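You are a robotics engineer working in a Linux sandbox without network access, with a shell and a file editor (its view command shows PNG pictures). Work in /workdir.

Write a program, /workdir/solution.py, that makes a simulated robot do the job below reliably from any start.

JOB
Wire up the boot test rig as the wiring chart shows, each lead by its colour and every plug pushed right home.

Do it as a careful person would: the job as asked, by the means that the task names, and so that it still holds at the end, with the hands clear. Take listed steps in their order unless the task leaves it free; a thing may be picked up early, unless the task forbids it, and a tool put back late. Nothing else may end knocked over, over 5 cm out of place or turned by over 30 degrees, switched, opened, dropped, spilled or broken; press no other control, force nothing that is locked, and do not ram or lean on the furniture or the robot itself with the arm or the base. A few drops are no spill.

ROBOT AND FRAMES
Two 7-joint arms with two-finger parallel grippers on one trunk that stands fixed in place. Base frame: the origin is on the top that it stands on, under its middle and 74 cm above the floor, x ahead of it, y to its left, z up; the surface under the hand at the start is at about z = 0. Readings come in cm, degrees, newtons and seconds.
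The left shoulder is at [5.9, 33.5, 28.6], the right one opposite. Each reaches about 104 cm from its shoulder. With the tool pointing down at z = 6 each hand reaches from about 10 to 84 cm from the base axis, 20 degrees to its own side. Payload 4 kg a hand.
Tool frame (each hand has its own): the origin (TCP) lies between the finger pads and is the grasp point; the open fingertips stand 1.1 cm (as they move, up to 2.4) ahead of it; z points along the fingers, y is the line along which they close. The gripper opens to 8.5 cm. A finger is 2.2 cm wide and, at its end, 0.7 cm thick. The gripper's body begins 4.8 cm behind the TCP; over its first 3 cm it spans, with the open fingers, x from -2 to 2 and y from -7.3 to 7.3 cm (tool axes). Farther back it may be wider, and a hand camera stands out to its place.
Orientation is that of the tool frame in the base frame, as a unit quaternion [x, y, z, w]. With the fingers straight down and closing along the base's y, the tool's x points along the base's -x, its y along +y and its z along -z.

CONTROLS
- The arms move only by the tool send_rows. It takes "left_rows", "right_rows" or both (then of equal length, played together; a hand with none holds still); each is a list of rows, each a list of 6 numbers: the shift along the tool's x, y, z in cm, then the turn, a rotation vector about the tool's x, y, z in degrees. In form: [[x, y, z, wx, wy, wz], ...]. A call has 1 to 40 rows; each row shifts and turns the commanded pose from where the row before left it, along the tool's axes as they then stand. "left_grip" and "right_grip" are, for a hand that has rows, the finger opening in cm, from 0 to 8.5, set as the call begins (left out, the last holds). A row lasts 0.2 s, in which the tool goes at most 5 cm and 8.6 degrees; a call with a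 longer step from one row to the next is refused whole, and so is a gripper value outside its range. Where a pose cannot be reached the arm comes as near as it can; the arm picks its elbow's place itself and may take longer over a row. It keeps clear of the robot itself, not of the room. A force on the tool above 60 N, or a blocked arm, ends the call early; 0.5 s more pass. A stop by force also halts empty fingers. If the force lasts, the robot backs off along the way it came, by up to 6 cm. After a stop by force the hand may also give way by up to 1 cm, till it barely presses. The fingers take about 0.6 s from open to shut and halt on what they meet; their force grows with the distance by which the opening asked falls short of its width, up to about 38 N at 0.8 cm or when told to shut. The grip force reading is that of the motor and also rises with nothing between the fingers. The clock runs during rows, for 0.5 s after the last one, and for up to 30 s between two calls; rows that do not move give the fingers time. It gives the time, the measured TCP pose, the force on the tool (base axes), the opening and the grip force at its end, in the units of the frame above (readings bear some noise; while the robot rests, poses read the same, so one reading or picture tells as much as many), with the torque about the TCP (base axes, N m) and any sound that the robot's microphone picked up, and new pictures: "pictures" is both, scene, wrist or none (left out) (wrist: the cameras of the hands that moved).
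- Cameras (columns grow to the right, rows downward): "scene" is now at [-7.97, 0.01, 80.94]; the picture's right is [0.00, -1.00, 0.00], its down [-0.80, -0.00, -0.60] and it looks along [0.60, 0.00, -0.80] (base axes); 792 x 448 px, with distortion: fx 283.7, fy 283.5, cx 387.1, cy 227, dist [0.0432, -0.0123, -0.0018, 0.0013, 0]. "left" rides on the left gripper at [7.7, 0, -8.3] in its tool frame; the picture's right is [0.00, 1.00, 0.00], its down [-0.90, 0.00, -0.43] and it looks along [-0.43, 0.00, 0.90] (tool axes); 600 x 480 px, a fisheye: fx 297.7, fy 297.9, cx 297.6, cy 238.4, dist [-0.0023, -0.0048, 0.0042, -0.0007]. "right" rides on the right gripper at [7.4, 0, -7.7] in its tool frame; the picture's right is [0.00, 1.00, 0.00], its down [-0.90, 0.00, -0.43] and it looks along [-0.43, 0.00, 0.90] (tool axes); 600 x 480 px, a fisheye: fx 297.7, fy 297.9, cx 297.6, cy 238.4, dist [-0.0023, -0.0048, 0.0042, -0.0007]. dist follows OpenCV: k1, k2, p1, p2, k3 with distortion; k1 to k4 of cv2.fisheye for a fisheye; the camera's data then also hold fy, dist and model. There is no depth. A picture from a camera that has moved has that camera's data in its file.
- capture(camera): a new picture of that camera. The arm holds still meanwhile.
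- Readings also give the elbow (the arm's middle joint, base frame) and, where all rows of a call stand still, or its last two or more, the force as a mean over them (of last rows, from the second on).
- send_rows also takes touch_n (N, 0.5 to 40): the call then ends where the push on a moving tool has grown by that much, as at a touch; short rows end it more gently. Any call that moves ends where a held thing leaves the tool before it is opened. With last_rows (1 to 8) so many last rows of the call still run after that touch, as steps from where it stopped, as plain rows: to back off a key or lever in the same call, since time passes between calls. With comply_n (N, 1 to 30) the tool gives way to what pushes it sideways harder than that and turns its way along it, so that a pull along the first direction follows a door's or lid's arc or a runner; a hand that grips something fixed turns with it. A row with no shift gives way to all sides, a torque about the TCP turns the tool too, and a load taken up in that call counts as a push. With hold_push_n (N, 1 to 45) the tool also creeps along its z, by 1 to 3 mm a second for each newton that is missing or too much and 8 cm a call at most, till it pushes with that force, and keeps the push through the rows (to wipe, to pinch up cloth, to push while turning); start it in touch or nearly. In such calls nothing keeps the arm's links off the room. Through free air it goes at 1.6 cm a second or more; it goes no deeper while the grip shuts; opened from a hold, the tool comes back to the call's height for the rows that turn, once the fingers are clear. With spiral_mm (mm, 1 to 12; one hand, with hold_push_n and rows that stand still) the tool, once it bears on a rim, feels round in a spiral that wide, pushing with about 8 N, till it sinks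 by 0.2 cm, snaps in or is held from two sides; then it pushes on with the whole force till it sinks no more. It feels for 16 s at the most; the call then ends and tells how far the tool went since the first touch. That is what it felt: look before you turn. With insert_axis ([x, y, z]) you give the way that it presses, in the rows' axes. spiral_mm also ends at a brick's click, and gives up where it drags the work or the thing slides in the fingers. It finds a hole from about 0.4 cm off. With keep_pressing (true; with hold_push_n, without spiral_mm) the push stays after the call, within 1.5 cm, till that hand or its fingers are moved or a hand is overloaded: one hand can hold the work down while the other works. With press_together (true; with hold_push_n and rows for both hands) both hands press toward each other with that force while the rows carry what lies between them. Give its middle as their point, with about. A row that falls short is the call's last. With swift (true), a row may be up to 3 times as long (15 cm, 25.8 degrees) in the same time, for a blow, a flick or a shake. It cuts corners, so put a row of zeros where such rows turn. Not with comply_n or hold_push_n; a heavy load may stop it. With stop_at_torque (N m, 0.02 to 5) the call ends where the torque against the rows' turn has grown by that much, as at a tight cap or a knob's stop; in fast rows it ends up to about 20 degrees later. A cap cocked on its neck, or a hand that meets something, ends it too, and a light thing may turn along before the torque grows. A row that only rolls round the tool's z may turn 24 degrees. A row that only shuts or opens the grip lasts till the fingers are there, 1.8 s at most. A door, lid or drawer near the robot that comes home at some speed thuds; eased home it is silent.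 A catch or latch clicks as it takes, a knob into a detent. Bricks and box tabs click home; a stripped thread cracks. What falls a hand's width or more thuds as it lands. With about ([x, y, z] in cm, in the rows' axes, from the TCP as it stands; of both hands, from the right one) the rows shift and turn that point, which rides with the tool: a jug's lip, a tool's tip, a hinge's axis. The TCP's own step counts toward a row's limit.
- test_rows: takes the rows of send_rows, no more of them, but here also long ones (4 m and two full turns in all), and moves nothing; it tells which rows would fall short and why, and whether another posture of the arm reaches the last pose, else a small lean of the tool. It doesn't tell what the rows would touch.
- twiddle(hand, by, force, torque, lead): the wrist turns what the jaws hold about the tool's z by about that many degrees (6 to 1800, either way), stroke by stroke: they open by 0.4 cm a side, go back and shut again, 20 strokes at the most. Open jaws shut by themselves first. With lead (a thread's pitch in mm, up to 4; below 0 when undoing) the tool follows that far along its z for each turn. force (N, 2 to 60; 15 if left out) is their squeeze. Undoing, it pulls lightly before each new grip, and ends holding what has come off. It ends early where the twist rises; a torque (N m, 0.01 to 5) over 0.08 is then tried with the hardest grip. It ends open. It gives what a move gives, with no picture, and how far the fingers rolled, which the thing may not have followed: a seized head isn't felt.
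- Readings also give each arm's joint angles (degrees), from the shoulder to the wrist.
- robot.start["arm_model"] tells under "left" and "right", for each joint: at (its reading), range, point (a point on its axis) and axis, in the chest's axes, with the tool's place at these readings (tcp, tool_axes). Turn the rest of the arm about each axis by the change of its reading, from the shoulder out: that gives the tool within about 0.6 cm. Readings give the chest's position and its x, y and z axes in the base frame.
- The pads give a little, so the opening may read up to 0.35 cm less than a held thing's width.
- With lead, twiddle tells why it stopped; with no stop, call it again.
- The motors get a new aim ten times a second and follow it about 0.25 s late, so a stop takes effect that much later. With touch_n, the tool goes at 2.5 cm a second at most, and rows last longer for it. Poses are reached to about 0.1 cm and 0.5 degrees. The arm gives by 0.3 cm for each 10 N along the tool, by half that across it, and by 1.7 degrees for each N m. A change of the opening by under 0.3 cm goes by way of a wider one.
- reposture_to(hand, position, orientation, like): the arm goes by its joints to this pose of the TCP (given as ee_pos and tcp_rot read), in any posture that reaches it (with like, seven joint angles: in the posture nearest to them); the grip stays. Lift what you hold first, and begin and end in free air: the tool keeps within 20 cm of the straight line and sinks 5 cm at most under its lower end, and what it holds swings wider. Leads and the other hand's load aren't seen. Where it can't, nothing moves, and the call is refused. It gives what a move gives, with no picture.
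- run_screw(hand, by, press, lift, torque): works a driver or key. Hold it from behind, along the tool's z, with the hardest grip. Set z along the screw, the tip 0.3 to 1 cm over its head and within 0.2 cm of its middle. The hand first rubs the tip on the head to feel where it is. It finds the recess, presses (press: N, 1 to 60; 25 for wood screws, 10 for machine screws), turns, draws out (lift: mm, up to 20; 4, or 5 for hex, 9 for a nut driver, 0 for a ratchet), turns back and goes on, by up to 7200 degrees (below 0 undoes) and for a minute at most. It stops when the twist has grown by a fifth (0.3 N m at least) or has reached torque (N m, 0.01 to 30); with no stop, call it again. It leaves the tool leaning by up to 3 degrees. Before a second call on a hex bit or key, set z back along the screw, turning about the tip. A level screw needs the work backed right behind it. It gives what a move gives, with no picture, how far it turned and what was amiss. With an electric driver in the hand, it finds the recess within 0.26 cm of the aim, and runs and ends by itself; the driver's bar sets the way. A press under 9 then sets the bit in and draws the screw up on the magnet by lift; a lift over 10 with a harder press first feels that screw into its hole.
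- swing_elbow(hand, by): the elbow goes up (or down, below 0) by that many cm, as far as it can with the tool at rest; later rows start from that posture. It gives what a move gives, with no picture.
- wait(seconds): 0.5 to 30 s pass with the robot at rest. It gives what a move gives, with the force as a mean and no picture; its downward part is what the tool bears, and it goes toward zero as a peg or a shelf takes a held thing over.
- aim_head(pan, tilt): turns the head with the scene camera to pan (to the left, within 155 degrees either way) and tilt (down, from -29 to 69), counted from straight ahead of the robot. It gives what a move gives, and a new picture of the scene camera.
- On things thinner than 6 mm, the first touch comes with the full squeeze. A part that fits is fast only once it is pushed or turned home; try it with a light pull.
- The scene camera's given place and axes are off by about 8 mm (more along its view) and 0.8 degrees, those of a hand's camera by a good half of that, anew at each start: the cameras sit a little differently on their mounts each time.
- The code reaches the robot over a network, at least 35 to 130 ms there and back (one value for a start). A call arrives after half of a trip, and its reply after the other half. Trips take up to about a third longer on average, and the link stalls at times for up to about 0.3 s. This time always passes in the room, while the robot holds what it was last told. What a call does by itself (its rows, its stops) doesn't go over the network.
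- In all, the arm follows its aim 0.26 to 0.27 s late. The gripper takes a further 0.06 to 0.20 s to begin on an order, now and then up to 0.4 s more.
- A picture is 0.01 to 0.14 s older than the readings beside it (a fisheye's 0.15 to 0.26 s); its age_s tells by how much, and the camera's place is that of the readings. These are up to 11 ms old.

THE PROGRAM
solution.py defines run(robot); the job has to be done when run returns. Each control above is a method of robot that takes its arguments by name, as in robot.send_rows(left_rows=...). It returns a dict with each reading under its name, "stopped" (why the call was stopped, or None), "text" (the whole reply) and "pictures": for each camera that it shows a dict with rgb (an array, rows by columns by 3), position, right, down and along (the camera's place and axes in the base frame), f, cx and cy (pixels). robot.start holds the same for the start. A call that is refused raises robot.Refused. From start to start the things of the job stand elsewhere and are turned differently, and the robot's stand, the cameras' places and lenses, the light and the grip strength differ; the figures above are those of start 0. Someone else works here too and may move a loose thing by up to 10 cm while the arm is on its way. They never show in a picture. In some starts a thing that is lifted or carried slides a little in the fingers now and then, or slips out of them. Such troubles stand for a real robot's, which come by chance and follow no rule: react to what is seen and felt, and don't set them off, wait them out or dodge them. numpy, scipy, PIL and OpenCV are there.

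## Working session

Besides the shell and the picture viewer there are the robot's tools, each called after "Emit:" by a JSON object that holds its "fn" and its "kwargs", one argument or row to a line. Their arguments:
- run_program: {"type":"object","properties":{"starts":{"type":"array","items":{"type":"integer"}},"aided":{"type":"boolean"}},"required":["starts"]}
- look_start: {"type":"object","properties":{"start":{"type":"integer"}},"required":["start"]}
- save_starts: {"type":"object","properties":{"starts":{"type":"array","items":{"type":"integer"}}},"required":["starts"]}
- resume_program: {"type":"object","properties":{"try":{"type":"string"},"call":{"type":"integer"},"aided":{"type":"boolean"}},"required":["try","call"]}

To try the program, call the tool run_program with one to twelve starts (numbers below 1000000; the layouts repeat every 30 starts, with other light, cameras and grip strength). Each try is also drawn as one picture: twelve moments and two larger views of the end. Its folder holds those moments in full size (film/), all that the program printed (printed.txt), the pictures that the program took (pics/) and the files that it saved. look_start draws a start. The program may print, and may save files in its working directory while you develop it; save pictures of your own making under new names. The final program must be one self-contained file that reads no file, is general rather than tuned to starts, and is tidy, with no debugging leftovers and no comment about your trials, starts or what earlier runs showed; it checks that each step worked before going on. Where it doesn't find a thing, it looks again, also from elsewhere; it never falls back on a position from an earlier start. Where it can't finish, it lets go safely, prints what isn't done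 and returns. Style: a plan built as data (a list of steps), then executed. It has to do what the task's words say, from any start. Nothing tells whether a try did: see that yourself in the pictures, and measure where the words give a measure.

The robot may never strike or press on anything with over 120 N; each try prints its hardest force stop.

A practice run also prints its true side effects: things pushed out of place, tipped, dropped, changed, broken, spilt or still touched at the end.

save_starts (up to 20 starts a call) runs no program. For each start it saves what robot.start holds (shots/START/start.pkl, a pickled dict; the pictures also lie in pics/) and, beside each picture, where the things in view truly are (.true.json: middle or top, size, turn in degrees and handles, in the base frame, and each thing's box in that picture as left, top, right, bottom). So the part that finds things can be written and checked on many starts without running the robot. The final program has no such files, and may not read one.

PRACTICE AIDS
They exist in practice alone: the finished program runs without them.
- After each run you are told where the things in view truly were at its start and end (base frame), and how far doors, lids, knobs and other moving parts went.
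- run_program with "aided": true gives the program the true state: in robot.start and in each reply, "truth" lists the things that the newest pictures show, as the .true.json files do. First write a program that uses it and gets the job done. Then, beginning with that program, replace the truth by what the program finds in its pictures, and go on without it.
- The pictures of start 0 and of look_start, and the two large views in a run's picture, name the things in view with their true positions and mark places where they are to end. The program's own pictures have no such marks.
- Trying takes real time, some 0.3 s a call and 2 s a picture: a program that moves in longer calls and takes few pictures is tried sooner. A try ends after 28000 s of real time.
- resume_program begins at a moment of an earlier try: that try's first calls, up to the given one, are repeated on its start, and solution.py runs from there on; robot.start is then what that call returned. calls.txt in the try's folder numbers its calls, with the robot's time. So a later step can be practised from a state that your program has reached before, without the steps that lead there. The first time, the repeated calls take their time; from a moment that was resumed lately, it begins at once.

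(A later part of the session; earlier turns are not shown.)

Emit:
{"fn": "run_program", "kwargs": {
  "starts": [124,125,126,127,128,129,130,131,132,133,134,135]
}}

```text
start 124: the program ran to its end; ended at 362 s after 200 calls; force stops 0; side effects: none; picture: runs/030_start124/film.png
truly, at the start (base frame, cm): black lead middle [29.1, 29.1, 0.2]; black banana plug middle [40.0, 26.8, 0.6], turned -126.0 degrees; black banana plug middle [34.7, 19.5, 0.6], turned -126.0 degrees; red lead middle [30.0, 10.2, 0.2]; red banana plug middle [41.1, 10.5, 0.6], turned -112.0 degrees; red banana plug middle [37.7, 2.1, 0.6], turned -112.0 degrees; blue lead middle [26.1, -4.4, 0.2]; blue slim usb plug middle [36.6, -2.4, 0.4], turned -104.0 degrees; blue wide usb plug middle [34.5, -11.1, 0.5], turned -104.0 degrees; white lead middle [25.6, -27.8, 0.2]; white slim usb plug middle [36.1, -25.7, 0.4], turned -104.0 degrees; white wide usb plug middle [34.1, -34.5, 0.5], turned -104.0 degrees
truly, at the end (base frame, cm): black lead middle [34.7, 13.4, 2.8]; black banana plug middle [44.0, 21.9, 5.0], turned -90.0 degrees; black banana plug middle [44.0, 5.0, 5.0], turned -90.0 degrees; red lead middle [34.7, 8.9, 2.6]; red banana plug middle [44.0, 17.1, 5.0], turned -90.0 degrees; red banana plug middle [44.0, 0.5, 5.0], turned -90.0 degrees; blue lead middle [34.2, -11.0, 3.1]; blue slim usb plug middle [43.5, -5.5, 5.1], turned -90.0 degrees; blue wide usb plug middle [43.6, -16.6, 5.1], turned -90.0 degrees; white lead middle [34.3, -27.5, 3.1]; white slim usb plug middle [43.5, -21.4, 5.0], turned -90.0 degrees; white wide usb plug middle [43.6, -33.5, 5.1], turned -90.0 degrees
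All eight plugs are home.

start 125: the program ran to its end; ended at 379 s after 202 calls; force stops 0; side effects: none; picture: runs/030_start125/film.png
truly, at the start (base frame, cm): black lead middle [21.9, 26.3, 0.2]; black banana plug middle [31.4, 32.2, 0.6], turned -82.0 degrees; black banana plug middle [32.6, 23.3, 0.6], turned -82.0 degrees; red lead middle [27.3, 5.3, 0.2]; red banana plug middle [38.0, 5.7, 0.6], turned -107.0 degrees; red banana plug middle [35.3, -2.9, 0.6], turned -107.0 degrees; blue lead middle [19.7, -9.8, 0.2]; blue slim usb plug middle [26.5, -1.4, 0.4], turned -64.0 degrees; blue wide usb plug middle [30.5, -9.5, 0.5], turned -64.0 degrees; white lead middle [28.6, -34.7, 0.2]; white slim usb plug middle [38.2, -30.0, 0.4], turned -89.0 degrees; white wide usb plug middle [38.6, -39.0, 0.5], turned -89.0 degrees
truly, at the end (base frame, cm): black lead middle [34.7, 13.4, 2.8]; black banana plug middle [44.0, 21.9, 5.0], turned -90.0 degrees; black banana plug middle [44.0, 5.0, 5.0], turned -90.0 degrees; red lead middle [34.8, 9.5, 2.7]; red banana plug middle [44.0, 17.1, 5.0], turned -90.0 degrees; red banana plug middle [44.0, 0.5, 5.0], turned -90.0 degrees; blue lead middle [34.2, -11.1, 3.1]; blue slim usb plug middle [43.5, -5.5, 5.1], turned -90.0 degrees; blue wide usb plug middle [43.6, -16.6, 5.1], turned -90.0 degrees; white lead middle [34.3, -27.5, 3.0]; white slim usb plug middle [43.5, -21.4, 5.0], turned -89.0 degrees; white wide usb plug middle [43.6, -33.5, 5.1], turned -90.0 degrees
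All eight plugs are home.

start 126: the program ran to its end; ended at 456 s after 246 calls; force stops 0; side effects: none; picture: runs/030_start126/film.png
truly, at the start (base frame, cm): black lead middle [24.2, 26.0, 0.2]; black banana plug middle [34.1, 31.1, 0.6], turned -87.0 degrees; black banana plug middle [34.6, 22.1, 0.6], turned -87.0 degrees; red lead middle [21.8, 9.6, 0.2]; red banana plug middle [32.6, 12.4, 0.6], turned -99.0 degrees; red banana plug middle [31.2, 3.5, 0.6], turned -99.0 degrees; blue lead middle [20.6, -18.4, 0.2]; blue slim usb plug middle [26.2, -9.3, 0.4], turned -57.0 degrees; blue wide usb plug middle [31.3, -16.7, 0.5], turned -57.0 degrees; white lead middle [18.6, -32.8, 0.2]; white slim usb plug middle [28.9, -30.1, 0.4], turned -100.0 degrees; white wide usb plug middle [27.4, -39.0, 0.5], turned -100.0 degrees
truly, at the end (base frame, cm): black lead middle [29.8, 8.4, 2.7]; black banana plug middle [39.0, 16.9, 5.0], turned -90.0 degrees; black banana plug middle [39.0, 0.0, 5.0], turned -90.0 degrees; red lead middle [29.8, 3.7, 2.5]; red banana plug middle [39.0, 12.1, 5.0], turned -90.0 degrees; red banana plug middle [39.0, -4.5, 5.0], turned -90.0 degrees; blue lead middle [29.2, -16.1, 3.0]; blue slim usb plug middle [38.5, -10.5, 5.1], turned -90.0 degrees; blue wide usb plug middle [38.6, -21.6, 5.0], turned -90.0 degrees; white lead middle [29.3, -32.5, 3.1]; white slim usb plug middle [38.5, -26.4, 5.0], turned -90.0 degrees; white wide usb plug middle [38.6, -38.5, 5.1], turned -90.0 degrees
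Plug white into meter IN: its plug lay out of reach
Plug white into charger 5V: its plug lay out of reach
All eight plugs are home.

start 127: the program ran to its end; ended at 450 s after 246 calls; force stops 0; side effects: none; picture: runs/030_start127/film.png
truly, at the start (base frame, cm): black lead middle [23.4, 20.9, 0.2]; black banana plug middle [34.3, 23.0, 0.6], turned -103.0 degrees; black banana plug middle [32.2, 14.2, 0.6], turned -103.0 degrees; red lead middle [23.4, -7.2, 0.2]; red banana plug middle [32.1, -0.4, 0.6], turned -76.0 degrees; red banana plug middle [34.4, -9.1, 0.6], turned -76.0 degrees; blue lead middle [14.1, -8.3, 0.3]; blue slim usb plug middle [24.1, -4.4, 0.5], turned -92.0 degrees; blue wide usb plug middle [23.6, -13.4, 0.5], turned -94.0 degrees; white lead middle [21.7, -36.2, 0.2]; white slim usb plug middle [27.5, -27.2, 0.4], turned -57.0 degrees; white wide usb plug middle [32.4, -34.7, 0.5], turned -57.0 degrees
truly, at the end (base frame, cm): black lead middle [29.7, 8.4, 2.7]; black banana plug middle [39.0, 16.9, 5.0], turned -90.0 degrees; black banana plug middle [39.0, 0.0, 5.0], turned -90.0 degrees; red lead middle [29.8, 3.9, 2.6]; red banana plug middle [39.0, 12.1, 5.0], turned -90.0 degrees; red banana plug middle [39.0, -4.5, 5.0], turned -90.0 degrees; blue lead middle [29.7, -16.0, 2.8]; blue slim usb plug middle [38.5, -10.5, 5.1], turned -91.0 degrees; blue wide usb plug middle [38.6, -21.6, 5.0], turned -91.0 degrees; white lead middle [29.3, -32.6, 3.0]; white slim usb plug middle [38.5, -26.4, 5.1], turned -90.0 degrees; white wide usb plug middle [38.6, -38.5, 5.0], turned -90.0 degrees
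Plug white into meter IN: its plug lay out of reach
Plug blue into tester USB: the fingers couldn't get at its plug
All eight plugs are home.

start 128: the program ran to its end; ended at 409 s after 233 calls; force stops 0; side effects: none; picture: runs/030_start128/film.png
truly, at the start (base frame, cm): black lead middle [12.0, 18.0, 0.2]; black banana plug middle [22.5, 21.9, 0.6], turned -93.0 degrees; black banana plug middle [21.9, 12.9, 0.6], turned -93.0 degrees; red lead middle [19.6, -5.9, 0.2]; red banana plug middle [28.9, 0.3, 0.6], turned -80.0 degrees; red banana plug middle [30.5, -8.5, 0.6], turned -80.0 degrees; blue lead middle [25.2, -16.6, 0.2]; blue slim usb plug middle [35.9, -17.7, 0.4], turned -121.0 degrees; blue wide usb plug middle [31.4, -25.5, 0.5], turned -121.0 degrees; white lead middle [20.4, -32.1, 0.2]; white slim usb plug middle [31.1, -32.3, 0.4], turned -116.0 degrees; white wide usb plug middle [27.2, -40.4, 0.5], turned -116.0 degrees
truly, at the end (base frame, cm): black lead middle [29.7, 8.4, 2.8]; black banana plug middle [39.0, 16.9, 5.0], turned -90.0 degrees; black banana plug middle [39.0, 0.0, 5.0], turned -90.0 degrees; red lead middle [29.7, 3.9, 2.6]; red banana plug middle [39.0, 12.1, 5.0], turned -90.0 degrees; red banana plug middle [39.0, -4.5, 5.0], turned -90.0 degrees; blue lead middle [29.2, -16.1, 3.0]; blue slim usb plug middle [38.5, -10.5, 5.0], turned -90.0 degrees; blue wide usb plug middle [38.6, -21.6, 5.1], turned -90.0 degrees; white lead middle [29.3, -32.5, 2.9]; white slim usb plug middle [38.5, -26.4, 5.0], turned -90.0 degrees; white wide usb plug middle [38.6, -38.5, 5.1], turned -90.0 degrees
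Plug white into charger 5V: its plug lay out of reach
All eight plugs are home.

start 129: the program ran to its end; ended at 377 s after 208 calls; force stops 0; side effects: none; picture: runs/030_start129/film.png
truly, at the start (base frame, cm): black lead middle [24.4, 20.1, 0.2]; black banana plug middle [35.4, 22.0, 0.6], turned -105.0 degrees; black banana plug middle [33.2, 13.3, 0.6], turned -105.0 degrees; red lead middle [16.2, 6.7, 0.2]; red banana plug middle [24.9, 13.7, 0.6], turned -75.0 degrees; red banana plug middle [27.2, 5.0, 0.6], turned -75.0 degrees; blue lead middle [20.0, -4.3, 0.2]; blue slim usb plug middle [30.6, -5.7, 0.4], turned -123.0 degrees; blue wide usb plug middle [25.8, -13.4, 0.5], turned -123.0 degrees; white lead middle [18.1, -25.2, 0.2]; white slim usb plug middle [26.8, -19.0, 0.4], turned -79.0 degrees; white wide usb plug middle [28.6, -27.8, 0.5], turned -79.0 degrees
truly, at the end (base frame, cm): black lead middle [33.0, 20.9, 8.7]; black banana plug middle [39.0, 26.9, 5.0], turned -90.0 degrees; black banana plug middle [39.0, 10.0, 5.0], turned -91.0 degrees; red lead middle [29.7, 13.9, 2.7]; red banana plug middle [39.0, 22.1, 5.0], turned -90.0 degrees; red banana plug middle [39.0, 5.5, 5.0], turned -90.0 degrees; blue lead middle [29.2, -6.1, 3.1]; blue slim usb plug middle [38.5, -0.5, 5.0], turned -90.0 degrees; blue wide usb plug middle [38.6, -11.6, 5.1], turned -90.0 degrees; white lead middle [29.3, -22.5, 3.1]; white slim usb plug middle [38.5, -16.4, 5.0], turned -90.0 degrees; white wide usb plug middle [38.6, -28.5, 5.1], turned -90.0 degrees
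All eight plugs are home.

start 130: the program ran to its end; ended at 1005 s after 541 calls; force stops 0; side effects: none; picture: runs/030_start130/film.png
truly, at the start (base frame, cm): black lead middle [21.1, 36.8, 0.2]; black banana plug middle [31.7, 40.2, 0.6], turned -96.0 degrees; black banana plug middle [30.7, 31.3, 0.6], turned -96.0 degrees; red lead middle [15.0, 12.6, 0.3]; red banana plug middle [23.1, 20.6, 0.6], turned -69.0 degrees; red banana plug middle [26.0, 12.2, 0.6], turned -68.0 degrees; blue lead middle [17.0, 4.4, 0.3]; blue slim usb plug middle [27.8, 5.2, 0.4], turned -108.0 degrees; blue wide usb plug middle [24.6, -3.2, 0.5], turned -112.0 degrees; white lead middle [16.0, -16.5, 0.2]; white slim usb plug middle [26.6, -18.3, 0.4], turned -125.0 degrees; white wide usb plug middle [21.5, -25.8, 0.5], turned -125.0 degrees
truly, at the end (base frame, cm): black lead middle [25.3, 23.4, 2.3]; black banana plug middle [34.0, 31.9, 5.0], turned -90.0 degrees; black banana plug middle [34.0, 15.0, 5.0], turned -90.0 degrees; red lead middle [27.2, 21.9, 4.1]; red banana plug middle [34.0, 27.1, 5.0], turned -90.0 degrees; red banana plug middle [34.0, 10.5, 5.0], turned -90.0 degrees; blue lead middle [24.5, 0.0, 2.8]; blue slim usb plug middle [33.5, 4.5, 5.0], turned -90.0 degrees; blue wide usb plug middle [33.6, -6.6, 5.0], turned -90.0 degrees; white lead middle [24.3, -17.5, 3.1]; white slim usb plug middle [33.5, -11.4, 5.0], turned -90.0 degrees; white wide usb plug middle [33.6, -23.5, 5.1], turned -90.0 degrees
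Plug red into supply +: its plug lay out of reach
Plug black into tester -: its plug lay out of reach
Plug black into supply -: its plug lay out of reach
Plug black into supply -: its plug lay out of reach
Plug black into supply -: the fingers couldn't get at its plug
Plug black into supply -: the fingers couldn't get at its plug
Plug black into supply -: its plug lay out of reach
Plug blue into tester USB: the fingers couldn't get at its plug
Plug blue into tester USB: the fingers couldn't get at its plug
Plug blue into tester USB: the fingers couldn't get at its plug
Plug blue into tester USB: the fingers couldn't get at its plug
Plug white into charger 5V: its plug lay out of reach
Plug black into supply -: the fingers couldn't get at its plug
All eight plugs are home.

start 131: the program ran to its end; ended at 450 s after 248 calls; force stops 0; side effects: none; picture: runs/030_start131/film.png
truly, at the start (base frame, cm): black lead middle [26.2, 13.5, 0.2]; black banana plug middle [32.4, 22.2, 0.6], turned -55.0 degrees; black banana plug middle [37.6, 14.9, 0.6], turned -55.0 degrees; red lead middle [24.3, 0.1, 0.2]; red banana plug middle [30.8, 9.2, 0.6], turned -59.0 degrees; red banana plug middle [35.4, 1.4, 0.6], turned -59.0 degrees; blue lead middle [24.1, -17.5, 0.2]; blue slim usb plug middle [34.4, -14.4, 0.4], turned -98.0 degrees; blue wide usb plug middle [33.2, -23.3, 0.5], turned -98.0 degrees; white lead middle [23.1, -39.7, 0.2]; white slim usb plug middle [28.5, -30.4, 0.4], turned -55.0 degrees; white wide usb plug middle [33.7, -37.7, 0.5], turned -55.0 degrees
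truly, at the end (base frame, cm): black lead middle [34.8, 8.9, 2.6]; black banana plug middle [44.0, 16.9, 5.0], turned -90.0 degrees; black banana plug middle [44.0, 0.0, 5.0], turned -90.0 degrees; red lead middle [34.8, 3.3, 2.6]; red banana plug middle [44.0, 12.1, 5.0], turned -90.0 degrees; red banana plug middle [44.0, -4.5, 5.0], turned -90.0 degrees; blue lead middle [34.2, -16.1, 3.0]; blue slim usb plug middle [43.5, -10.5, 5.0], turned -90.0 degrees; blue wide usb plug middle [43.6, -21.6, 5.1], turned -90.0 degrees; white lead middle [34.3, -32.5, 3.0]; white slim usb plug middle [43.5, -26.4, 5.0], turned -90.0 degrees; white wide usb plug middle [43.6, -38.5, 5.1], turned -90.0 degrees
Plug red into supply +: the fingers couldn't get at its plug
Plug white into meter IN: its plug lay out of reach
All eight plugs are home.

start 132: the program ran to its end; ended at 363 s after 200 calls; force stops 0; side effects: none; picture: runs/030_start132/film.png
truly, at the start (base frame, cm): black lead middle [26.7, 25.5, 0.2]; black banana plug middle [37.0, 29.8, 0.6], turned -91.0 degrees; black banana plug middle [36.8, 20.8, 0.6], turned -91.0 degrees; red lead middle [27.4, 8.9, 0.2]; red banana plug middle [35.7, 16.3, 0.6], turned -72.0 degrees; red banana plug middle [38.5, 7.7, 0.6], turned -72.0 degrees; blue lead middle [29.4, -11.7, 0.2]; blue slim usb plug middle [39.8, -9.4, 0.4], turned -103.0 degrees; blue wide usb plug middle [38.0, -18.3, 0.5], turned -103.0 degrees; white lead middle [21.8, -34.5, 0.2]; white slim usb plug middle [30.4, -28.1, 0.4], turned -78.0 degrees; white wide usb plug middle [32.4, -36.9, 0.5], turned -78.0 degrees
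truly, at the end (base frame, cm): black lead middle [34.7, 13.4, 2.8]; black banana plug middle [44.0, 21.9, 5.0], turned -90.0 degrees; black banana plug middle [44.0, 5.0, 5.0], turned -90.0 degrees; red lead middle [34.7, 8.7, 2.7]; red banana plug middle [44.0, 17.1, 5.0], turned -90.0 degrees; red banana plug middle [44.0, 0.5, 5.0], turned -90.0 degrees; blue lead middle [34.2, -11.1, 3.1]; blue slim usb plug middle [43.5, -5.5, 5.0], turned -90.0 degrees; blue wide usb plug middle [43.6, -16.6, 5.1], turned -90.0 degrees; white lead middle [34.3, -27.4, 3.1]; white slim usb plug middle [43.5, -21.4, 5.0], turned -91.0 degrees; white wide usb plug middle [43.6, -33.5, 5.1], turned -90.0 degrees
All eight plugs are home.

start 133: the program ran to its end; ended at 379 s after 210 calls; force stops 0; side effects: none; picture: runs/030_start133/film.png
truly, at the start (base frame, cm): black lead middle [21.1, 31.0, 0.2]; black banana plug middle [32.1, 32.5, 0.6], turned -106.0 degrees; black banana plug middle [29.6, 23.8, 0.6], turned -106.0 degrees; red lead middle [29.3, 13.9, 0.2]; red banana plug middle [37.8, 21.2, 0.6], turned -73.0 degrees; red banana plug middle [40.4, 12.6, 0.6], turned -73.0 degrees; blue lead middle [23.2, -6.7, 0.2]; blue slim usb plug middle [32.6, -1.6, 0.4], turned -86.0 degrees; blue wide usb plug middle [33.4, -10.5, 0.5], turned -86.0 degrees; white lead middle [15.9, -18.3, 0.2]; white slim usb plug middle [25.3, -13.3, 0.4], turned -87.0 degrees; white wide usb plug middle [25.9, -22.3, 0.5], turned -87.0 degrees
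truly, at the end (base frame, cm): black lead middle [34.7, 18.3, 2.8]; black banana plug middle [44.0, 26.9, 5.0], turned -90.0 degrees; black banana plug middle [44.0, 10.0, 5.0], turned -90.0 degrees; red lead middle [34.7, 13.8, 2.7]; red banana plug middle [44.0, 22.1, 5.0], turned -90.0 degrees; red banana plug middle [44.0, 5.5, 5.0], turned -90.0 degrees; blue lead middle [34.2, -6.1, 3.0]; blue slim usb plug middle [43.5, -0.5, 5.0], turned -90.0 degrees; blue wide usb plug middle [43.6, -11.6, 5.1], turned -90.0 degrees; white lead middle [34.3, -22.5, 3.1]; white slim usb plug middle [43.5, -16.4, 5.1], turned -90.0 degrees; white wide usb plug middle [43.6, -28.5, 5.1], turned -90.0 degrees
All eight plugs are home.

start 134: the program ran to its end; ended at 470 s after 265 calls; force stops 0; side effects: none; picture: runs/030_start134/film.png
truly, at the start (base frame, cm): black lead middle [27.6, 24.5, 0.2]; black banana plug middle [36.3, 31.4, 0.6], turned -75.0 degrees; black banana plug middle [38.6, 22.7, 0.6], turned -75.0 degrees; red lead middle [28.1, 10.1, 0.2]; red banana plug middle [36.6, 13.4, 0.6], turned -75.0 degrees; red banana plug middle [38.9, 4.8, 0.6], turned -75.0 degrees; blue lead middle [21.4, 4.2, 0.2]; blue slim usb plug middle [32.1, 4.1, 0.4], turned -115.0 degrees; blue wide usb plug middle [28.4, -4.1, 0.5], turned -115.0 degrees; white lead middle [25.4, -8.9, 0.2]; white slim usb plug middle [36.4, -8.3, 0.4], turned -117.0 degrees; white wide usb plug middle [32.4, -16.4, 0.5], turned -117.0 degrees
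truly, at the end (base frame, cm): black lead middle [34.7, 19.0, 2.8]; black banana plug middle [44.0, 26.9, 5.0], turned -90.0 degrees; black banana plug middle [44.0, 10.0, 5.0], turned -90.0 degrees; red lead middle [35.3, 15.9, 2.9]; red banana plug middle [44.0, 22.1, 5.0], turned -90.0 degrees; red banana plug middle [44.0, 5.5, 5.0], turned -90.0 degrees; blue lead middle [34.3, -6.4, 2.9]; blue slim usb plug middle [43.5, -0.5, 5.1], turned -90.0 degrees; blue wide usb plug middle [43.6, -11.6, 5.1], turned -90.0 degrees; white lead middle [34.3, -23.3, 3.2]; white slim usb plug middle [43.5, -16.4, 5.1], turned -90.0 degrees; white wide usb plug middle [43.6, -28.5, 5.1], turned -90.0 degrees
Plug blue into tester USB: the fingers couldn't get at its plug
Plug red into supply +: the fingers couldn't get at its plug
Plug red into tester +: its plug lay out of reach
All eight plugs are home.

start 135: the program ran to its end; ended at 537 s after 283 calls; force stops 0; side effects: none; picture: runs/030_start135/film.png
truly, at the start (base frame, cm): black lead middle [29.3, 22.3, 0.2]; black banana plug middle [39.0, 27.7, 0.6], turned -85.0 degrees; black banana plug middle [39.8, 18.7, 0.6], turned -85.0 degrees; red lead middle [21.1, -2.7, 0.2]; red banana plug middle [32.2, -4.2, 0.6], turned -122.0 degrees; red banana plug middle [27.4, -11.9, 0.6], turned -122.0 degrees; blue lead middle [24.8, -20.5, 0.2]; blue slim usb plug middle [35.3, -18.3, 0.4], turned -103.0 degrees; blue wide usb plug middle [33.4, -27.1, 0.5], turned -103.0 degrees; white lead middle [19.4, -35.8, 0.2]; white slim usb plug middle [29.9, -37.5, 0.4], turned -125.0 degrees; white wide usb plug middle [24.9, -45.0, 0.5], turned -125.0 degrees
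truly, at the end (base frame, cm): black lead middle [29.8, 3.2, 2.7]; black banana plug middle [39.0, 11.9, 5.0], turned -90.0 degrees; black banana plug middle [39.0, -5.0, 5.0], turned -90.0 degrees; red lead middle [29.8, -1.1, 2.5]; red banana plug middle [39.0, 7.1, 5.0], turned -90.0 degrees; red banana plug middle [39.0, -9.5, 5.0], turned -90.0 degrees; blue lead middle [29.3, -21.1, 2.9]; blue slim usb plug middle [38.5, -15.5, 5.0], turned -90.0 degrees; blue wide usb plug middle [38.6, -26.6, 5.1], turned -90.0 degrees; white lead middle [29.3, -37.2, 2.8]; white slim usb plug middle [38.5, -31.4, 5.0], turned -90.0 degrees; white wide usb plug middle [38.6, -43.5, 5.1], turned -90.0 degrees
Plug black into tester -: its plug lay out of reach
Plug black into supply -: its plug lay out of reach
Plug white into meter IN: its plug slipped out of the fingers
Plug white into charger 5V: its plug lay out of reach
All eight plugs are home.
```

```bash
cd /workdir; md5sum solution.py tmp/final_v2.py; ls runs/030_start129/film | tail -4
```

```text
6d065d646e386cc11ec71431e5904d97  solution.py
6d065d646e386cc11ec71431e5904d97  tmp/final_v2.py
08_218s.png
09_257s.png
10_324s.png
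11_377s.png
```

View /workdir/runs/030_start129/film.png

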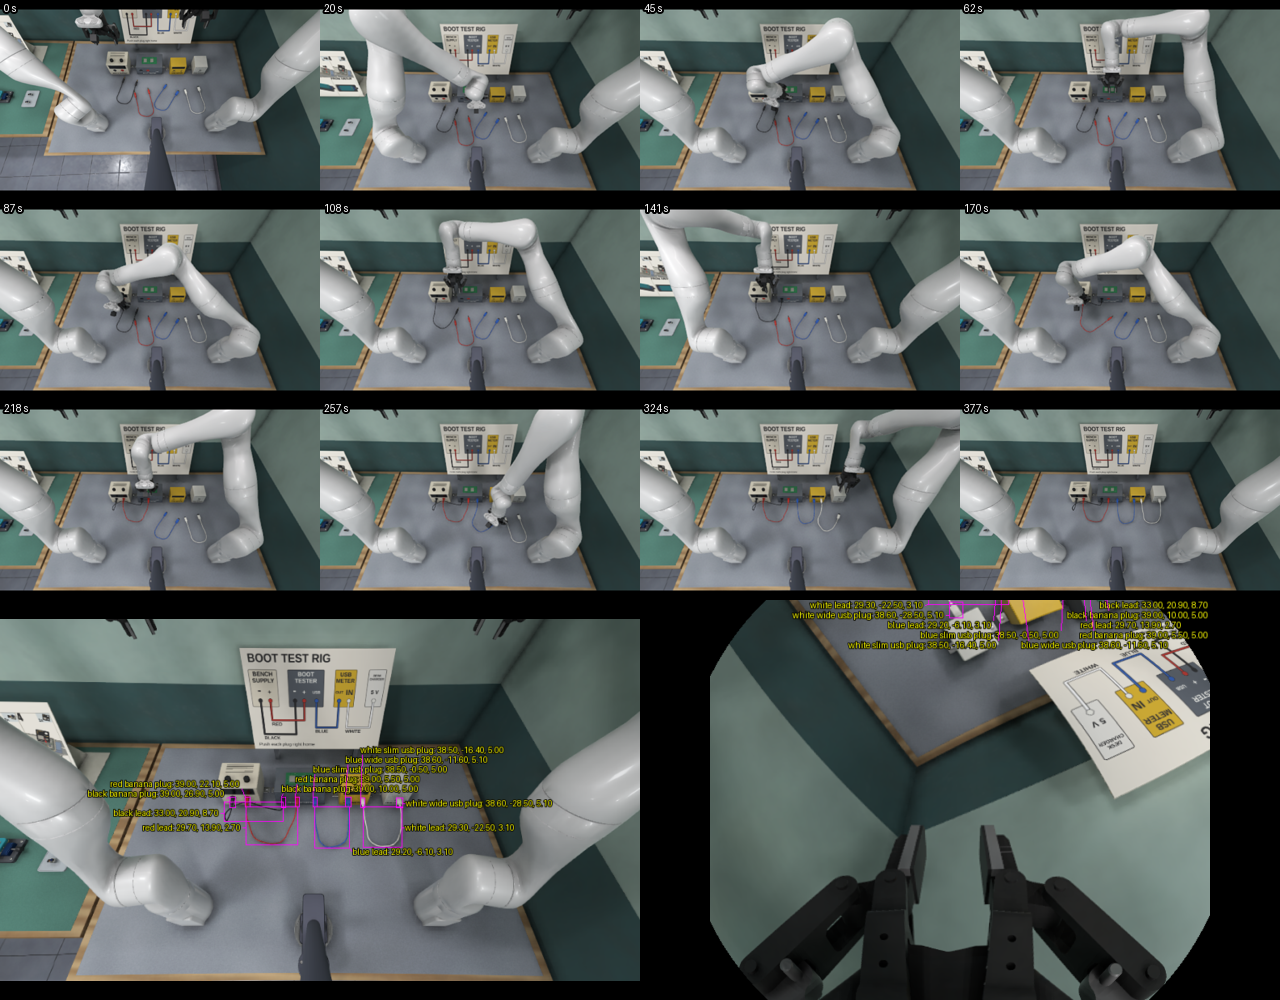

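View /workdir/runs/030_start130/film.png

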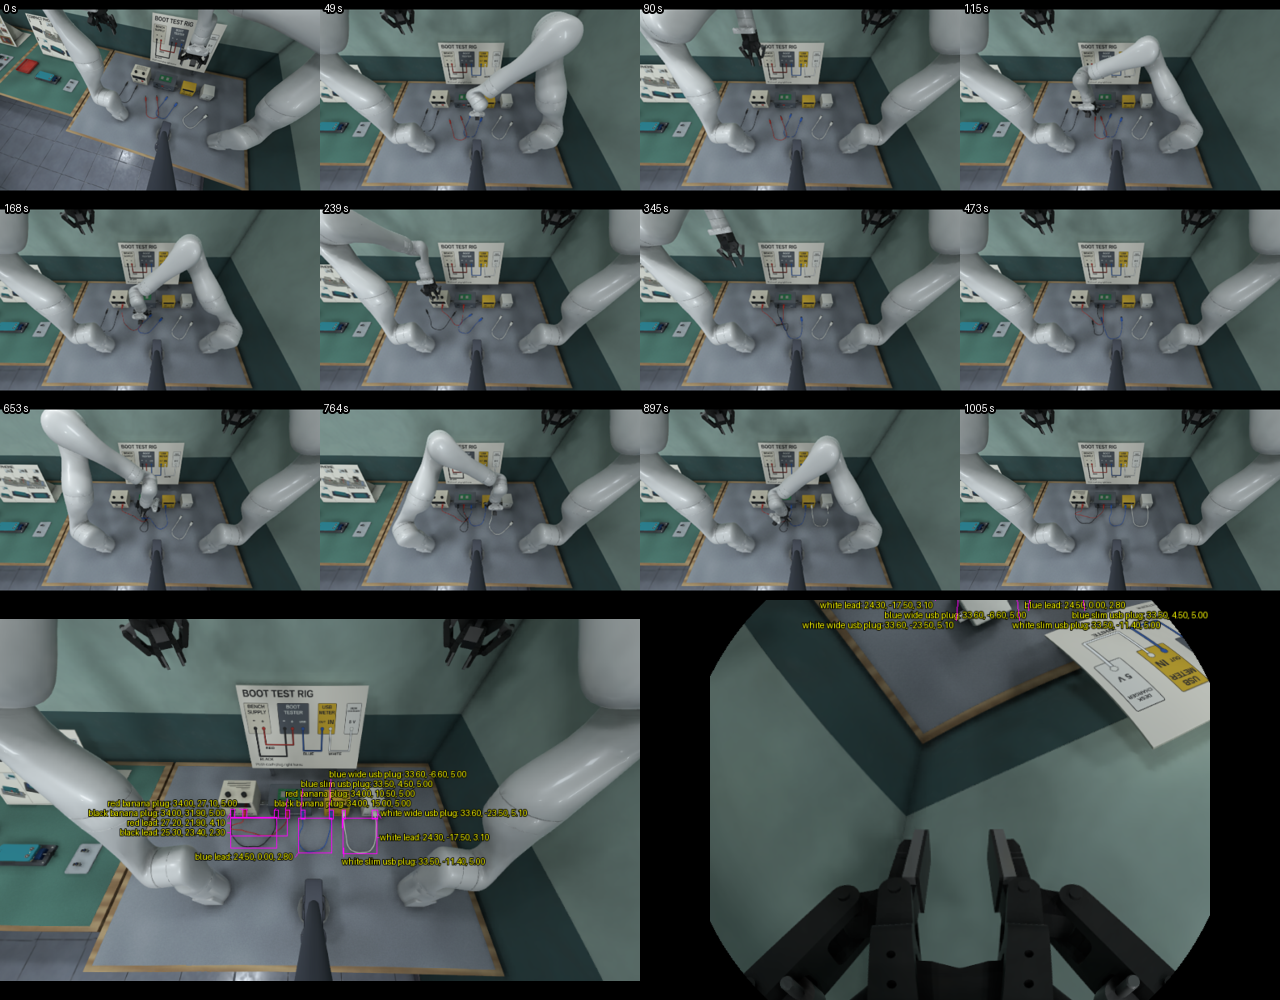

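Emit:
{"fn": "run_program", "kwargs": {
  "starts": [136,137,138,139,140,141,142,143,144,145,146,147]
}}

```text
start 136: the program ran to its end; ended at 404 s after 237 calls; force stops 0; side effects: none; picture: runs/031_start136/film.png
truly, at the start (base frame, cm): black lead middle [23.3, 23.9, 0.2]; black banana plug middle [33.6, 28.2, 0.6], turned -91.0 degrees; black banana plug middle [33.4, 19.2, 0.6], turned -91.0 degrees; red lead middle [28.6, -0.9, 0.2]; red banana plug middle [38.0, 5.1, 0.6], turned -81.0 degrees; red banana plug middle [39.4, -3.8, 0.6], turned -81.0 degrees; blue lead middle [24.9, -12.0, 0.3]; blue slim usb plug middle [32.0, -4.0, 0.5], turned -66.0 degrees; blue wide usb plug middle [35.7, -12.3, 0.5], turned -67.0 degrees; white lead middle [21.3, -30.7, 0.2]; white slim usb plug middle [30.6, -25.4, 0.4], turned -85.0 degrees; white wide usb plug middle [31.5, -34.4, 0.5], turned -85.0 degrees
truly, at the end (base frame, cm): black lead middle [34.7, 8.4, 2.8]; black banana plug middle [44.0, 16.9, 5.0], turned -90.0 degrees; black banana plug middle [44.0, 0.0, 5.0], turned -90.0 degrees; red lead middle [34.7, 3.9, 2.6]; red banana plug middle [44.0, 12.1, 5.0], turned -90.0 degrees; red banana plug middle [44.0, -4.5, 5.0], turned -90.0 degrees; blue lead middle [34.3, -16.0, 2.9]; blue slim usb plug middle [43.5, -10.5, 5.1], turned -90.0 degrees; blue wide usb plug middle [43.6, -21.6, 5.0], turned -91.0 degrees; white lead middle [34.2, -32.5, 3.1]; white slim usb plug middle [43.5, -26.4, 5.1], turned -90.0 degrees; white wide usb plug middle [43.6, -38.5, 5.1], turned -90.0 degrees
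Plug blue into tester USB: the fingers couldn't get at its plug
All eight plugs are home.

start 137: the program ran to its end; ended at 379 s after 206 calls; force stops 0; side effects: none; picture: runs/031_start137/film.png
truly, at the start (base frame, cm): black lead middle [14.5, 15.3, 0.2]; black banana plug middle [20.1, 24.9, 0.6], turned -54.0 degrees; black banana plug middle [25.4, 17.6, 0.6], turned -54.0 degrees; red lead middle [18.4, -4.8, 0.3]; red banana plug middle [24.3, 4.6, 0.6], turned -56.0 degrees; red banana plug middle [29.4, -2.8, 0.6], turned -56.0 degrees; blue lead middle [12.5, -8.8, 0.2]; blue slim usb plug middle [22.0, -3.8, 0.4], turned -87.0 degrees; blue wide usb plug middle [22.6, -12.8, 0.5], turned -87.0 degrees; white lead middle [20.1, -19.2, 0.2]; white slim usb plug middle [30.0, -15.0, 0.4], turned -92.0 degrees; white wide usb plug middle [29.7, -24.0, 0.5], turned -92.0 degrees
truly, at the end (base frame, cm): black lead middle [24.8, 13.4, 2.7]; black banana plug middle [34.0, 21.9, 5.0], turned -90.0 degrees; black banana plug middle [34.0, 5.0, 5.0], turned -90.0 degrees; red lead middle [24.7, 8.9, 2.8]; red banana plug middle [34.0, 17.1, 5.0], turned -90.0 degrees; red banana plug middle [34.0, 0.5, 5.0], turned -90.0 degrees; blue lead middle [24.2, -11.1, 3.1]; blue slim usb plug middle [33.5, -5.5, 5.1], turned -90.0 degrees; blue wide usb plug middle [33.6, -16.6, 5.1], turned -90.0 degrees; white lead middle [24.3, -27.5, 3.1]; white slim usb plug middle [33.5, -21.4, 5.1], turned -90.0 degrees; white wide usb plug middle [33.6, -33.5, 5.1], turned -90.0 degrees
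All eight plugs are home.

start 138: the program ran to its end; ended at 416 s after 246 calls; force stops 0; side effects: none; picture: runs/031_start138/film.png
truly, at the start (base frame, cm): black lead middle [28.5, 20.2, 0.2]; black banana plug middle [38.3, 25.6, 0.6], turned -85.0 degrees; black banana plug middle [39.0, 16.6, 0.6], turned -85.0 degrees; red lead middle [21.8, 3.2, 0.2]; red banana plug middle [31.4, 8.9, 0.6], turned -83.0 degrees; red banana plug middle [32.5, 0.0, 0.6], turned -83.0 degrees; blue lead middle [27.4, -16.7, 0.3]; blue slim usb plug middle [37.2, -12.5, 0.4], turned -92.0 degrees; blue wide usb plug middle [37.1, -21.5, 0.5], turned -94.0 degrees; white lead middle [29.3, -18.2, 0.2]; white slim usb plug middle [40.2, -17.8, 0.4], turned -112.0 degrees; white wide usb plug middle [36.5, -26.1, 0.5], turned -106.0 degrees
truly, at the end (base frame, cm): black lead middle [34.8, 13.4, 2.6]; black banana plug middle [44.0, 21.9, 5.0], turned -90.0 degrees; black banana plug middle [44.0, 5.0, 5.0], turned -90.0 degrees; red lead middle [34.7, 8.9, 2.8]; red banana plug middle [44.0, 17.1, 5.0], turned -90.0 degrees; red banana plug middle [44.0, 0.5, 5.0], turned -90.0 degrees; blue lead middle [34.2, -11.1, 3.1]; blue slim usb plug middle [43.5, -5.5, 5.0], turned -90.0 degrees; blue wide usb plug middle [43.6, -16.6, 5.1], turned -90.0 degrees; white lead middle [34.2, -27.0, 2.7]; white slim usb plug middle [43.5, -21.4, 5.1], turned -89.0 degrees; white wide usb plug middle [43.6, -33.4, 4.9], turned -95.0 degrees
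Plug red into supply +: the fingers couldn't get at its plug
Plug white into meter IN: its plug lay out of reach
All eight plugs are home.

start 139: the program ran to its end; ended at 413 s after 228 calls; force stops 0; side effects: none; picture: runs/031_start139/film.png
truly, at the start (base frame, cm): black lead middle [26.7, 31.4, 0.2]; black banana plug middle [37.7, 29.6, 0.6], turned -123.0 degrees; black banana plug middle [32.7, 22.0, 0.6], turned -123.0 degrees; red lead middle [25.4, 8.7, 0.2]; red banana plug middle [34.5, 15.1, 0.6], turned -78.0 degrees; red banana plug middle [36.3, 6.3, 0.6], turned -78.0 degrees; blue lead middle [17.8, -4.7, 0.2]; blue slim usb plug middle [28.5, -5.3, 0.4], turned -118.0 degrees; blue wide usb plug middle [24.4, -13.3, 0.5], turned -118.0 degrees; white lead middle [24.9, -28.2, 0.2]; white slim usb plug middle [35.3, -25.9, 0.4], turned -102.0 degrees; white wide usb plug middle [33.5, -34.7, 0.5], turned -102.0 degrees
truly, at the end (base frame, cm): black lead middle [29.8, 8.1, 2.6]; black banana plug middle [39.0, 16.9, 5.0], turned -90.0 degrees; black banana plug middle [39.0, 0.0, 5.0], turned -90.0 degrees; red lead middle [29.8, 3.8, 2.5]; red banana plug middle [39.0, 12.1, 5.0], turned -90.0 degrees; red banana plug middle [39.0, -4.5, 5.0], turned -90.0 degrees; blue lead middle [29.3, -16.1, 2.9]; blue slim usb plug middle [38.5, -10.5, 5.0], turned -90.0 degrees; blue wide usb plug middle [38.6, -21.6, 5.1], turned -90.0 degrees; white lead middle [29.2, -32.5, 3.2]; white slim usb plug middle [38.5, -26.4, 5.1], turned -90.0 degrees; white wide usb plug middle [38.6, -38.5, 5.1], turned -90.0 degrees
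Plug black into supply -: its plug lay out of reach
All eight plugs are home.

start 140: the program ran to its end; ended at 358 s after 211 calls; force stops 0; side effects: none; picture: runs/031_start140/film.png
truly, at the start (base frame, cm): black lead middle [25.6, 27.3, 0.2]; black banana plug middle [35.6, 32.3, 0.6], turned -87.0 degrees; black banana plug middle [36.0, 23.3, 0.6], turned -87.0 degrees; red lead middle [28.2, 15.3, 0.2]; red banana plug middle [39.2, 16.7, 0.6], turned -107.0 degrees; red banana plug middle [36.7, 8.1, 0.6], turned -107.0 degrees; blue lead middle [26.3, -6.7, 0.2]; blue slim usb plug middle [36.7, -9.0, 0.4], turned -127.0 degrees; blue wide usb plug middle [31.4, -16.2, 0.5], turned -127.0 degrees; white lead middle [21.9, -24.9, 0.2]; white slim usb plug middle [32.1, -21.6, 0.4], turned -97.0 degrees; white wide usb plug middle [31.1, -30.6, 0.5], turned -97.0 degrees
truly, at the end (base frame, cm): black lead middle [34.7, 13.4, 2.7]; black banana plug middle [44.0, 21.9, 5.0], turned -90.0 degrees; black banana plug middle [44.0, 5.0, 5.0], turned -90.0 degrees; red lead middle [34.7, 8.8, 2.6]; red banana plug middle [44.0, 17.1, 5.0], turned -90.0 degrees; red banana plug middle [44.0, 0.5, 5.0], turned -90.0 degrees; blue lead middle [34.2, -11.0, 3.0]; blue slim usb plug middle [43.5, -5.5, 5.0], turned -91.0 degrees; blue wide usb plug middle [43.6, -16.6, 5.1], turned -90.0 degrees; white lead middle [34.3, -27.5, 3.1]; white slim usb plug middle [43.5, -21.4, 5.1], turned -89.0 degrees; white wide usb plug middle [43.6, -33.5, 5.1], turned -90.0 degrees
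All eight plugs are home.

start 141: the program ran to its end; ended at 419 s after 229 calls; force stops 0; side effects: none; picture: runs/031_start141/film.png
truly, at the start (base frame, cm): black lead middle [17.7, 20.8, 0.2]; black banana plug middle [27.6, 25.8, 0.6], turned -87.0 degrees; black banana plug middle [28.1, 17.6, 0.6], turned -83.0 degrees; red lead middle [26.8, 11.7, 0.2]; red banana plug middle [36.8, 16.6, 0.6], turned -87.0 degrees; red banana plug middle [37.2, 7.6, 0.6], turned -87.0 degrees; blue lead middle [25.1, -14.0, 0.2]; blue slim usb plug middle [32.3, -6.9, 0.4], turned -64.0 degrees; blue wide usb plug middle [36.3, -14.9, 0.5], turned -64.0 degrees; white lead middle [18.1, -22.7, 0.2]; white slim usb plug middle [28.2, -19.3, 0.4], turned -96.0 degrees; white wide usb plug middle [27.4, -28.3, 0.5], turned -96.0 degrees
truly, at the end (base frame, cm): black lead middle [34.7, 13.4, 2.7]; black banana plug middle [44.0, 21.9, 5.0], turned -90.0 degrees; black banana plug middle [44.0, 5.0, 5.0], turned -90.0 degrees; red lead middle [34.7, 8.8, 2.6]; red banana plug middle [44.0, 17.1, 5.0], turned -90.0 degrees; red banana plug middle [44.0, 0.5, 5.0], turned -90.0 degrees; blue lead middle [34.3, -10.1, 3.1]; blue slim usb plug middle [43.5, -5.5, 5.0], turned -90.0 degrees; blue wide usb plug middle [43.6, -16.6, 5.1], turned -90.0 degrees; white lead middle [34.2, -27.5, 3.2]; white slim usb plug middle [43.5, -21.4, 5.1], turned -90.0 degrees; white wide usb plug middle [43.6, -33.5, 5.1], turned -90.0 degrees
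Plug white into charger 5V: its plug lay out of reach
All eight plugs are home.

start 142: the program ran to its end; ended at 414 s after 234 calls; force stops 0; side effects: none; picture: runs/031_start142/film.png
truly, at the start (base frame, cm): black lead middle [15.3, 20.5, 0.2]; black banana plug middle [24.2, 27.2, 0.6], turned -77.0 degrees; black banana plug middle [26.2, 18.4, 0.6], turned -77.0 degrees; red lead middle [21.4, -1.4, 0.3]; red banana plug middle [28.1, 7.9, 0.6], turned -58.0 degrees; red banana plug middle [32.4, -0.7, 0.6], turned -62.0 degrees; blue lead middle [30.2, 0.3, 0.2]; blue slim usb plug middle [40.8, 1.5, 0.4], turned -108.0 degrees; blue wide usb plug middle [38.2, -7.1, 0.5], turned -108.0 degrees; white lead middle [28.2, -18.8, 0.2]; white slim usb plug middle [37.9, -14.2, 0.4], turned -90.0 degrees; white wide usb plug middle [38.1, -23.2, 0.5], turned -90.0 degrees
truly, at the end (base frame, cm): black lead middle [34.7, 13.4, 2.8]; black banana plug middle [44.0, 21.9, 5.0], turned -90.0 degrees; black banana plug middle [44.0, 5.0, 5.0], turned -90.0 degrees; red lead middle [34.7, 8.8, 2.6]; red banana plug middle [44.0, 17.1, 5.0], turned -90.0 degrees; red banana plug middle [44.0, 0.5, 5.0], turned -90.0 degrees; blue lead middle [34.2, -11.0, 3.0]; blue slim usb plug middle [43.5, -5.5, 5.1], turned -90.0 degrees; blue wide usb plug middle [43.6, -16.6, 5.1], turned -91.0 degrees; white lead middle [34.2, -27.5, 3.2]; white slim usb plug middle [43.5, -21.4, 5.1], turned -89.0 degrees; white wide usb plug middle [43.6, -33.5, 5.1], turned -90.0 degrees
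Plug red into tester +: its plug didn't snap in
All eight plugs are home.

start 143: the program ran to its end; ended at 368 s after 212 calls; force stops 0; side effects: none; picture: runs/031_start143/film.png
truly, at the start (base frame, cm): black lead middle [19.9, 15.5, 0.3]; black banana plug middle [28.6, 22.4, 0.6], turned -75.0 degrees; black banana plug middle [30.9, 13.7, 0.6], turned -75.0 degrees; red lead middle [21.2, 12.0, 0.2]; red banana plug middle [31.0, 17.3, 0.6], turned -85.0 degrees; red banana plug middle [31.8, 8.3, 0.6], turned -85.0 degrees; blue lead middle [24.1, -2.8, 0.2]; blue slim usb plug middle [34.8, -3.6, 0.4], turned -119.0 degrees; blue wide usb plug middle [30.5, -11.5, 0.5], turned -119.0 degrees; white lead middle [23.7, -26.8, 0.2]; white slim usb plug middle [30.5, -18.6, 0.4], turned -65.0 degrees; white wide usb plug middle [34.5, -26.6, 0.5], turned -65.0 degrees
truly, at the end (base frame, cm): black lead middle [29.7, 18.5, 2.8]; black banana plug middle [39.0, 26.9, 5.0], turned -90.0 degrees; black banana plug middle [39.0, 10.0, 5.0], turned -90.0 degrees; red lead middle [29.8, 13.9, 2.5]; red banana plug middle [39.0, 22.1, 5.0], turned -90.0 degrees; red banana plug middle [39.0, 5.5, 5.0], turned -90.0 degrees; blue lead middle [29.2, -6.1, 3.0]; blue slim usb plug middle [38.5, -0.5, 5.0], turned -90.0 degrees; blue wide usb plug middle [38.6, -11.6, 5.1], turned -90.0 degrees; white lead middle [29.3, -22.5, 3.0]; white slim usb plug middle [38.5, -16.4, 5.0], turned -90.0 degrees; white wide usb plug middle [38.6, -28.5, 5.1], turned -90.0 degrees
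All eight plugs are home.

start 144: the program ran to its end; ended at 367 s after 210 calls; force stops 0; side effects: none; picture: runs/031_start144/film.png
truly, at the start (base frame, cm): black lead middle [24.8, 19.9, 0.2]; black banana plug middle [31.4, 28.9, 0.6], turned -60.0 degrees; black banana plug middle [35.8, 21.1, 0.6], turned -62.0 degrees; red lead middle [28.4, 11.6, 0.4]; red banana plug middle [38.8, 15.7, 0.6], turned -91.0 degrees; red banana plug middle [38.4, 6.6, 0.6], turned -93.0 degrees; blue lead middle [27.2, -11.8, 0.2]; blue slim usb plug middle [33.3, -3.0, 0.4], turned -60.0 degrees; blue wide usb plug middle [37.9, -10.7, 0.5], turned -60.0 degrees; white lead middle [28.3, -36.5, 0.2]; white slim usb plug middle [34.3, -27.6, 0.4], turned -59.0 degrees; white wide usb plug middle [39.0, -35.3, 0.5], turned -59.0 degrees
truly, at the end (base frame, cm): black lead middle [34.7, 13.3, 2.8]; black banana plug middle [44.0, 21.9, 5.0], turned -90.0 degrees; black banana plug middle [44.0, 5.0, 5.0], turned -90.0 degrees; red lead middle [34.7, 8.8, 2.7]; red banana plug middle [44.0, 17.1, 5.0], turned -90.0 degrees; red banana plug middle [44.0, 0.5, 5.0], turned -90.0 degrees; blue lead middle [34.2, -11.1, 3.1]; blue slim usb plug middle [43.5, -5.5, 5.1], turned -90.0 degrees; blue wide usb plug middle [43.6, -16.6, 5.1], turned -90.0 degrees; white lead middle [34.3, -27.5, 3.0]; white slim usb plug middle [43.5, -21.4, 5.0], turned -90.0 degrees; white wide usb plug middle [43.6, -33.5, 5.1], turned -90.0 degrees
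All eight plugs are home.

start 145: the program ran to its end; ended at 381 s after 204 calls; force stops 0; side effects: none; picture: runs/031_start145/film.png
truly, at the start (base frame, cm): black lead middle [18.0, 14.9, 0.2]; black banana plug middle [26.9, 21.5, 0.6], turned -77.0 degrees; black banana plug middle [28.9, 12.7, 0.6], turned -77.0 degrees; red lead middle [23.8, -0.4, 0.2]; red banana plug middle [34.9, -0.3, 0.6], turned -113.0 degrees; red banana plug middle [31.3, -8.6, 0.6], turned -113.0 degrees; blue lead middle [28.7, -17.5, 0.2]; blue slim usb plug middle [39.4, -18.0, 0.4], turned -118.0 degrees; blue wide usb plug middle [35.3, -26.1, 0.5], turned -118.0 degrees; white lead middle [24.3, -33.7, 0.2]; white slim usb plug middle [35.0, -32.8, 0.4], turned -110.0 degrees; white wide usb plug middle [32.1, -41.3, 0.5], turned -110.0 degrees
truly, at the end (base frame, cm): black lead middle [34.7, 8.4, 2.7]; black banana plug middle [44.0, 16.9, 5.0], turned -90.0 degrees; black banana plug middle [44.0, 0.0, 5.0], turned -90.0 degrees; red lead middle [34.8, 3.8, 2.6]; red banana plug middle [44.0, 12.1, 5.0], turned -90.0 degrees; red banana plug middle [44.0, -4.5, 5.0], turned -90.0 degrees; blue lead middle [34.2, -16.1, 3.0]; blue slim usb plug middle [43.5, -10.5, 5.0], turned -90.0 degrees; blue wide usb plug middle [43.6, -21.6, 5.1], turned -90.0 degrees; white lead middle [34.3, -32.5, 3.0]; white slim usb plug middle [43.5, -26.4, 5.0], turned -90.0 degrees; white wide usb plug middle [43.6, -38.5, 5.1], turned -90.0 degrees
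All eight plugs are home.

start 146: the program ran to its end; ended at 468 s after 253 calls; force stops 0; side effects: none; picture: runs/031_start146/film.png
truly, at the start (base frame, cm): black lead middle [16.5, 24.1, 0.2]; black banana plug middle [27.6, 23.2, 0.6], turned -118.0 degrees; black banana plug middle [23.3, 15.3, 0.6], turned -118.0 degrees; red lead middle [17.3, 4.8, 0.2]; red banana plug middle [28.0, 7.8, 0.6], turned -98.0 degrees; red banana plug middle [26.7, -1.1, 0.6], turned -98.0 degrees; blue lead middle [19.2, -12.2, 0.2]; blue slim usb plug middle [29.9, -13.1, 0.4], turned -120.0 degrees; blue wide usb plug middle [25.5, -21.0, 0.5], turned -120.0 degrees; white lead middle [18.9, -34.7, 0.2]; white slim usb plug middle [25.7, -26.5, 0.4], turned -65.0 degrees; white wide usb plug middle [29.7, -34.6, 0.5], turned -65.0 degrees
truly, at the end (base frame, cm): black lead middle [24.7, 8.4, 2.8]; black banana plug middle [34.0, 16.9, 5.0], turned -90.0 degrees; black banana plug middle [34.0, 0.0, 5.0], turned -90.0 degrees; red lead middle [24.7, 3.9, 2.7]; red banana plug middle [34.0, 12.1, 5.0], turned -90.0 degrees; red banana plug middle [34.0, -4.5, 5.0], turned -90.0 degrees; blue lead middle [24.2, -16.1, 3.0]; blue slim usb plug middle [33.5, -10.5, 5.0], turned -90.0 degrees; blue wide usb plug middle [33.6, -21.6, 5.1], turned -90.0 degrees; white lead middle [24.3, -32.6, 3.1]; white slim usb plug middle [33.5, -26.4, 5.1], turned -90.0 degrees; white wide usb plug middle [33.6, -38.5, 5.1], turned -91.0 degrees
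Plug white into charger 5V: its plug lay out of reach
Plug white into meter IN: its plug lay out of reach
All eight plugs are home.

start 147: the program ran to its end; ended at 433 s after 230 calls; force stops 0; side effects: none; picture: runs/031_start147/film.png
truly, at the start (base frame, cm): black lead middle [13.7, 21.1, 0.2]; black banana plug middle [24.1, 25.3, 0.6], turned -92.0 degrees; black banana plug middle [23.8, 16.3, 0.6], turned -92.0 degrees; red lead middle [24.4, 1.0, 0.2]; red banana plug middle [34.0, 6.6, 0.6], turned -83.0 degrees; red banana plug middle [35.1, -2.3, 0.6], turned -83.0 degrees; blue lead middle [16.6, -14.0, 0.2]; blue slim usb plug middle [23.8, -6.0, 0.4], turned -67.0 degrees; blue wide usb plug middle [27.4, -14.3, 0.5], turned -67.0 degrees; white lead middle [18.3, -27.5, 0.2]; white slim usb plug middle [29.0, -28.5, 0.4], turned -120.0 degrees; white wide usb plug middle [24.6, -36.4, 0.5], turned -120.0 degrees
truly, at the end (base frame, cm): black lead middle [29.7, 13.3, 2.8]; black banana plug middle [39.0, 21.9, 5.0], turned -90.0 degrees; black banana plug middle [39.0, 5.0, 5.0], turned -90.0 degrees; red lead middle [29.7, 8.9, 2.7]; red banana plug middle [39.0, 17.1, 5.0], turned -90.0 degrees; red banana plug middle [39.0, 0.5, 5.0], turned -90.0 degrees; blue lead middle [29.2, -11.1, 3.1]; blue slim usb plug middle [38.5, -5.5, 5.1], turned -90.0 degrees; blue wide usb plug middle [38.6, -16.6, 5.1], turned -90.0 degrees; white lead middle [29.3, -27.5, 3.0]; white slim usb plug middle [38.5, -21.4, 5.0], turned -90.0 degrees; white wide usb plug middle [38.6, -33.5, 5.1], turned -90.0 degrees
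Plug white into charger 5V: its plug lay out of reach
All eight plugs are home.
```

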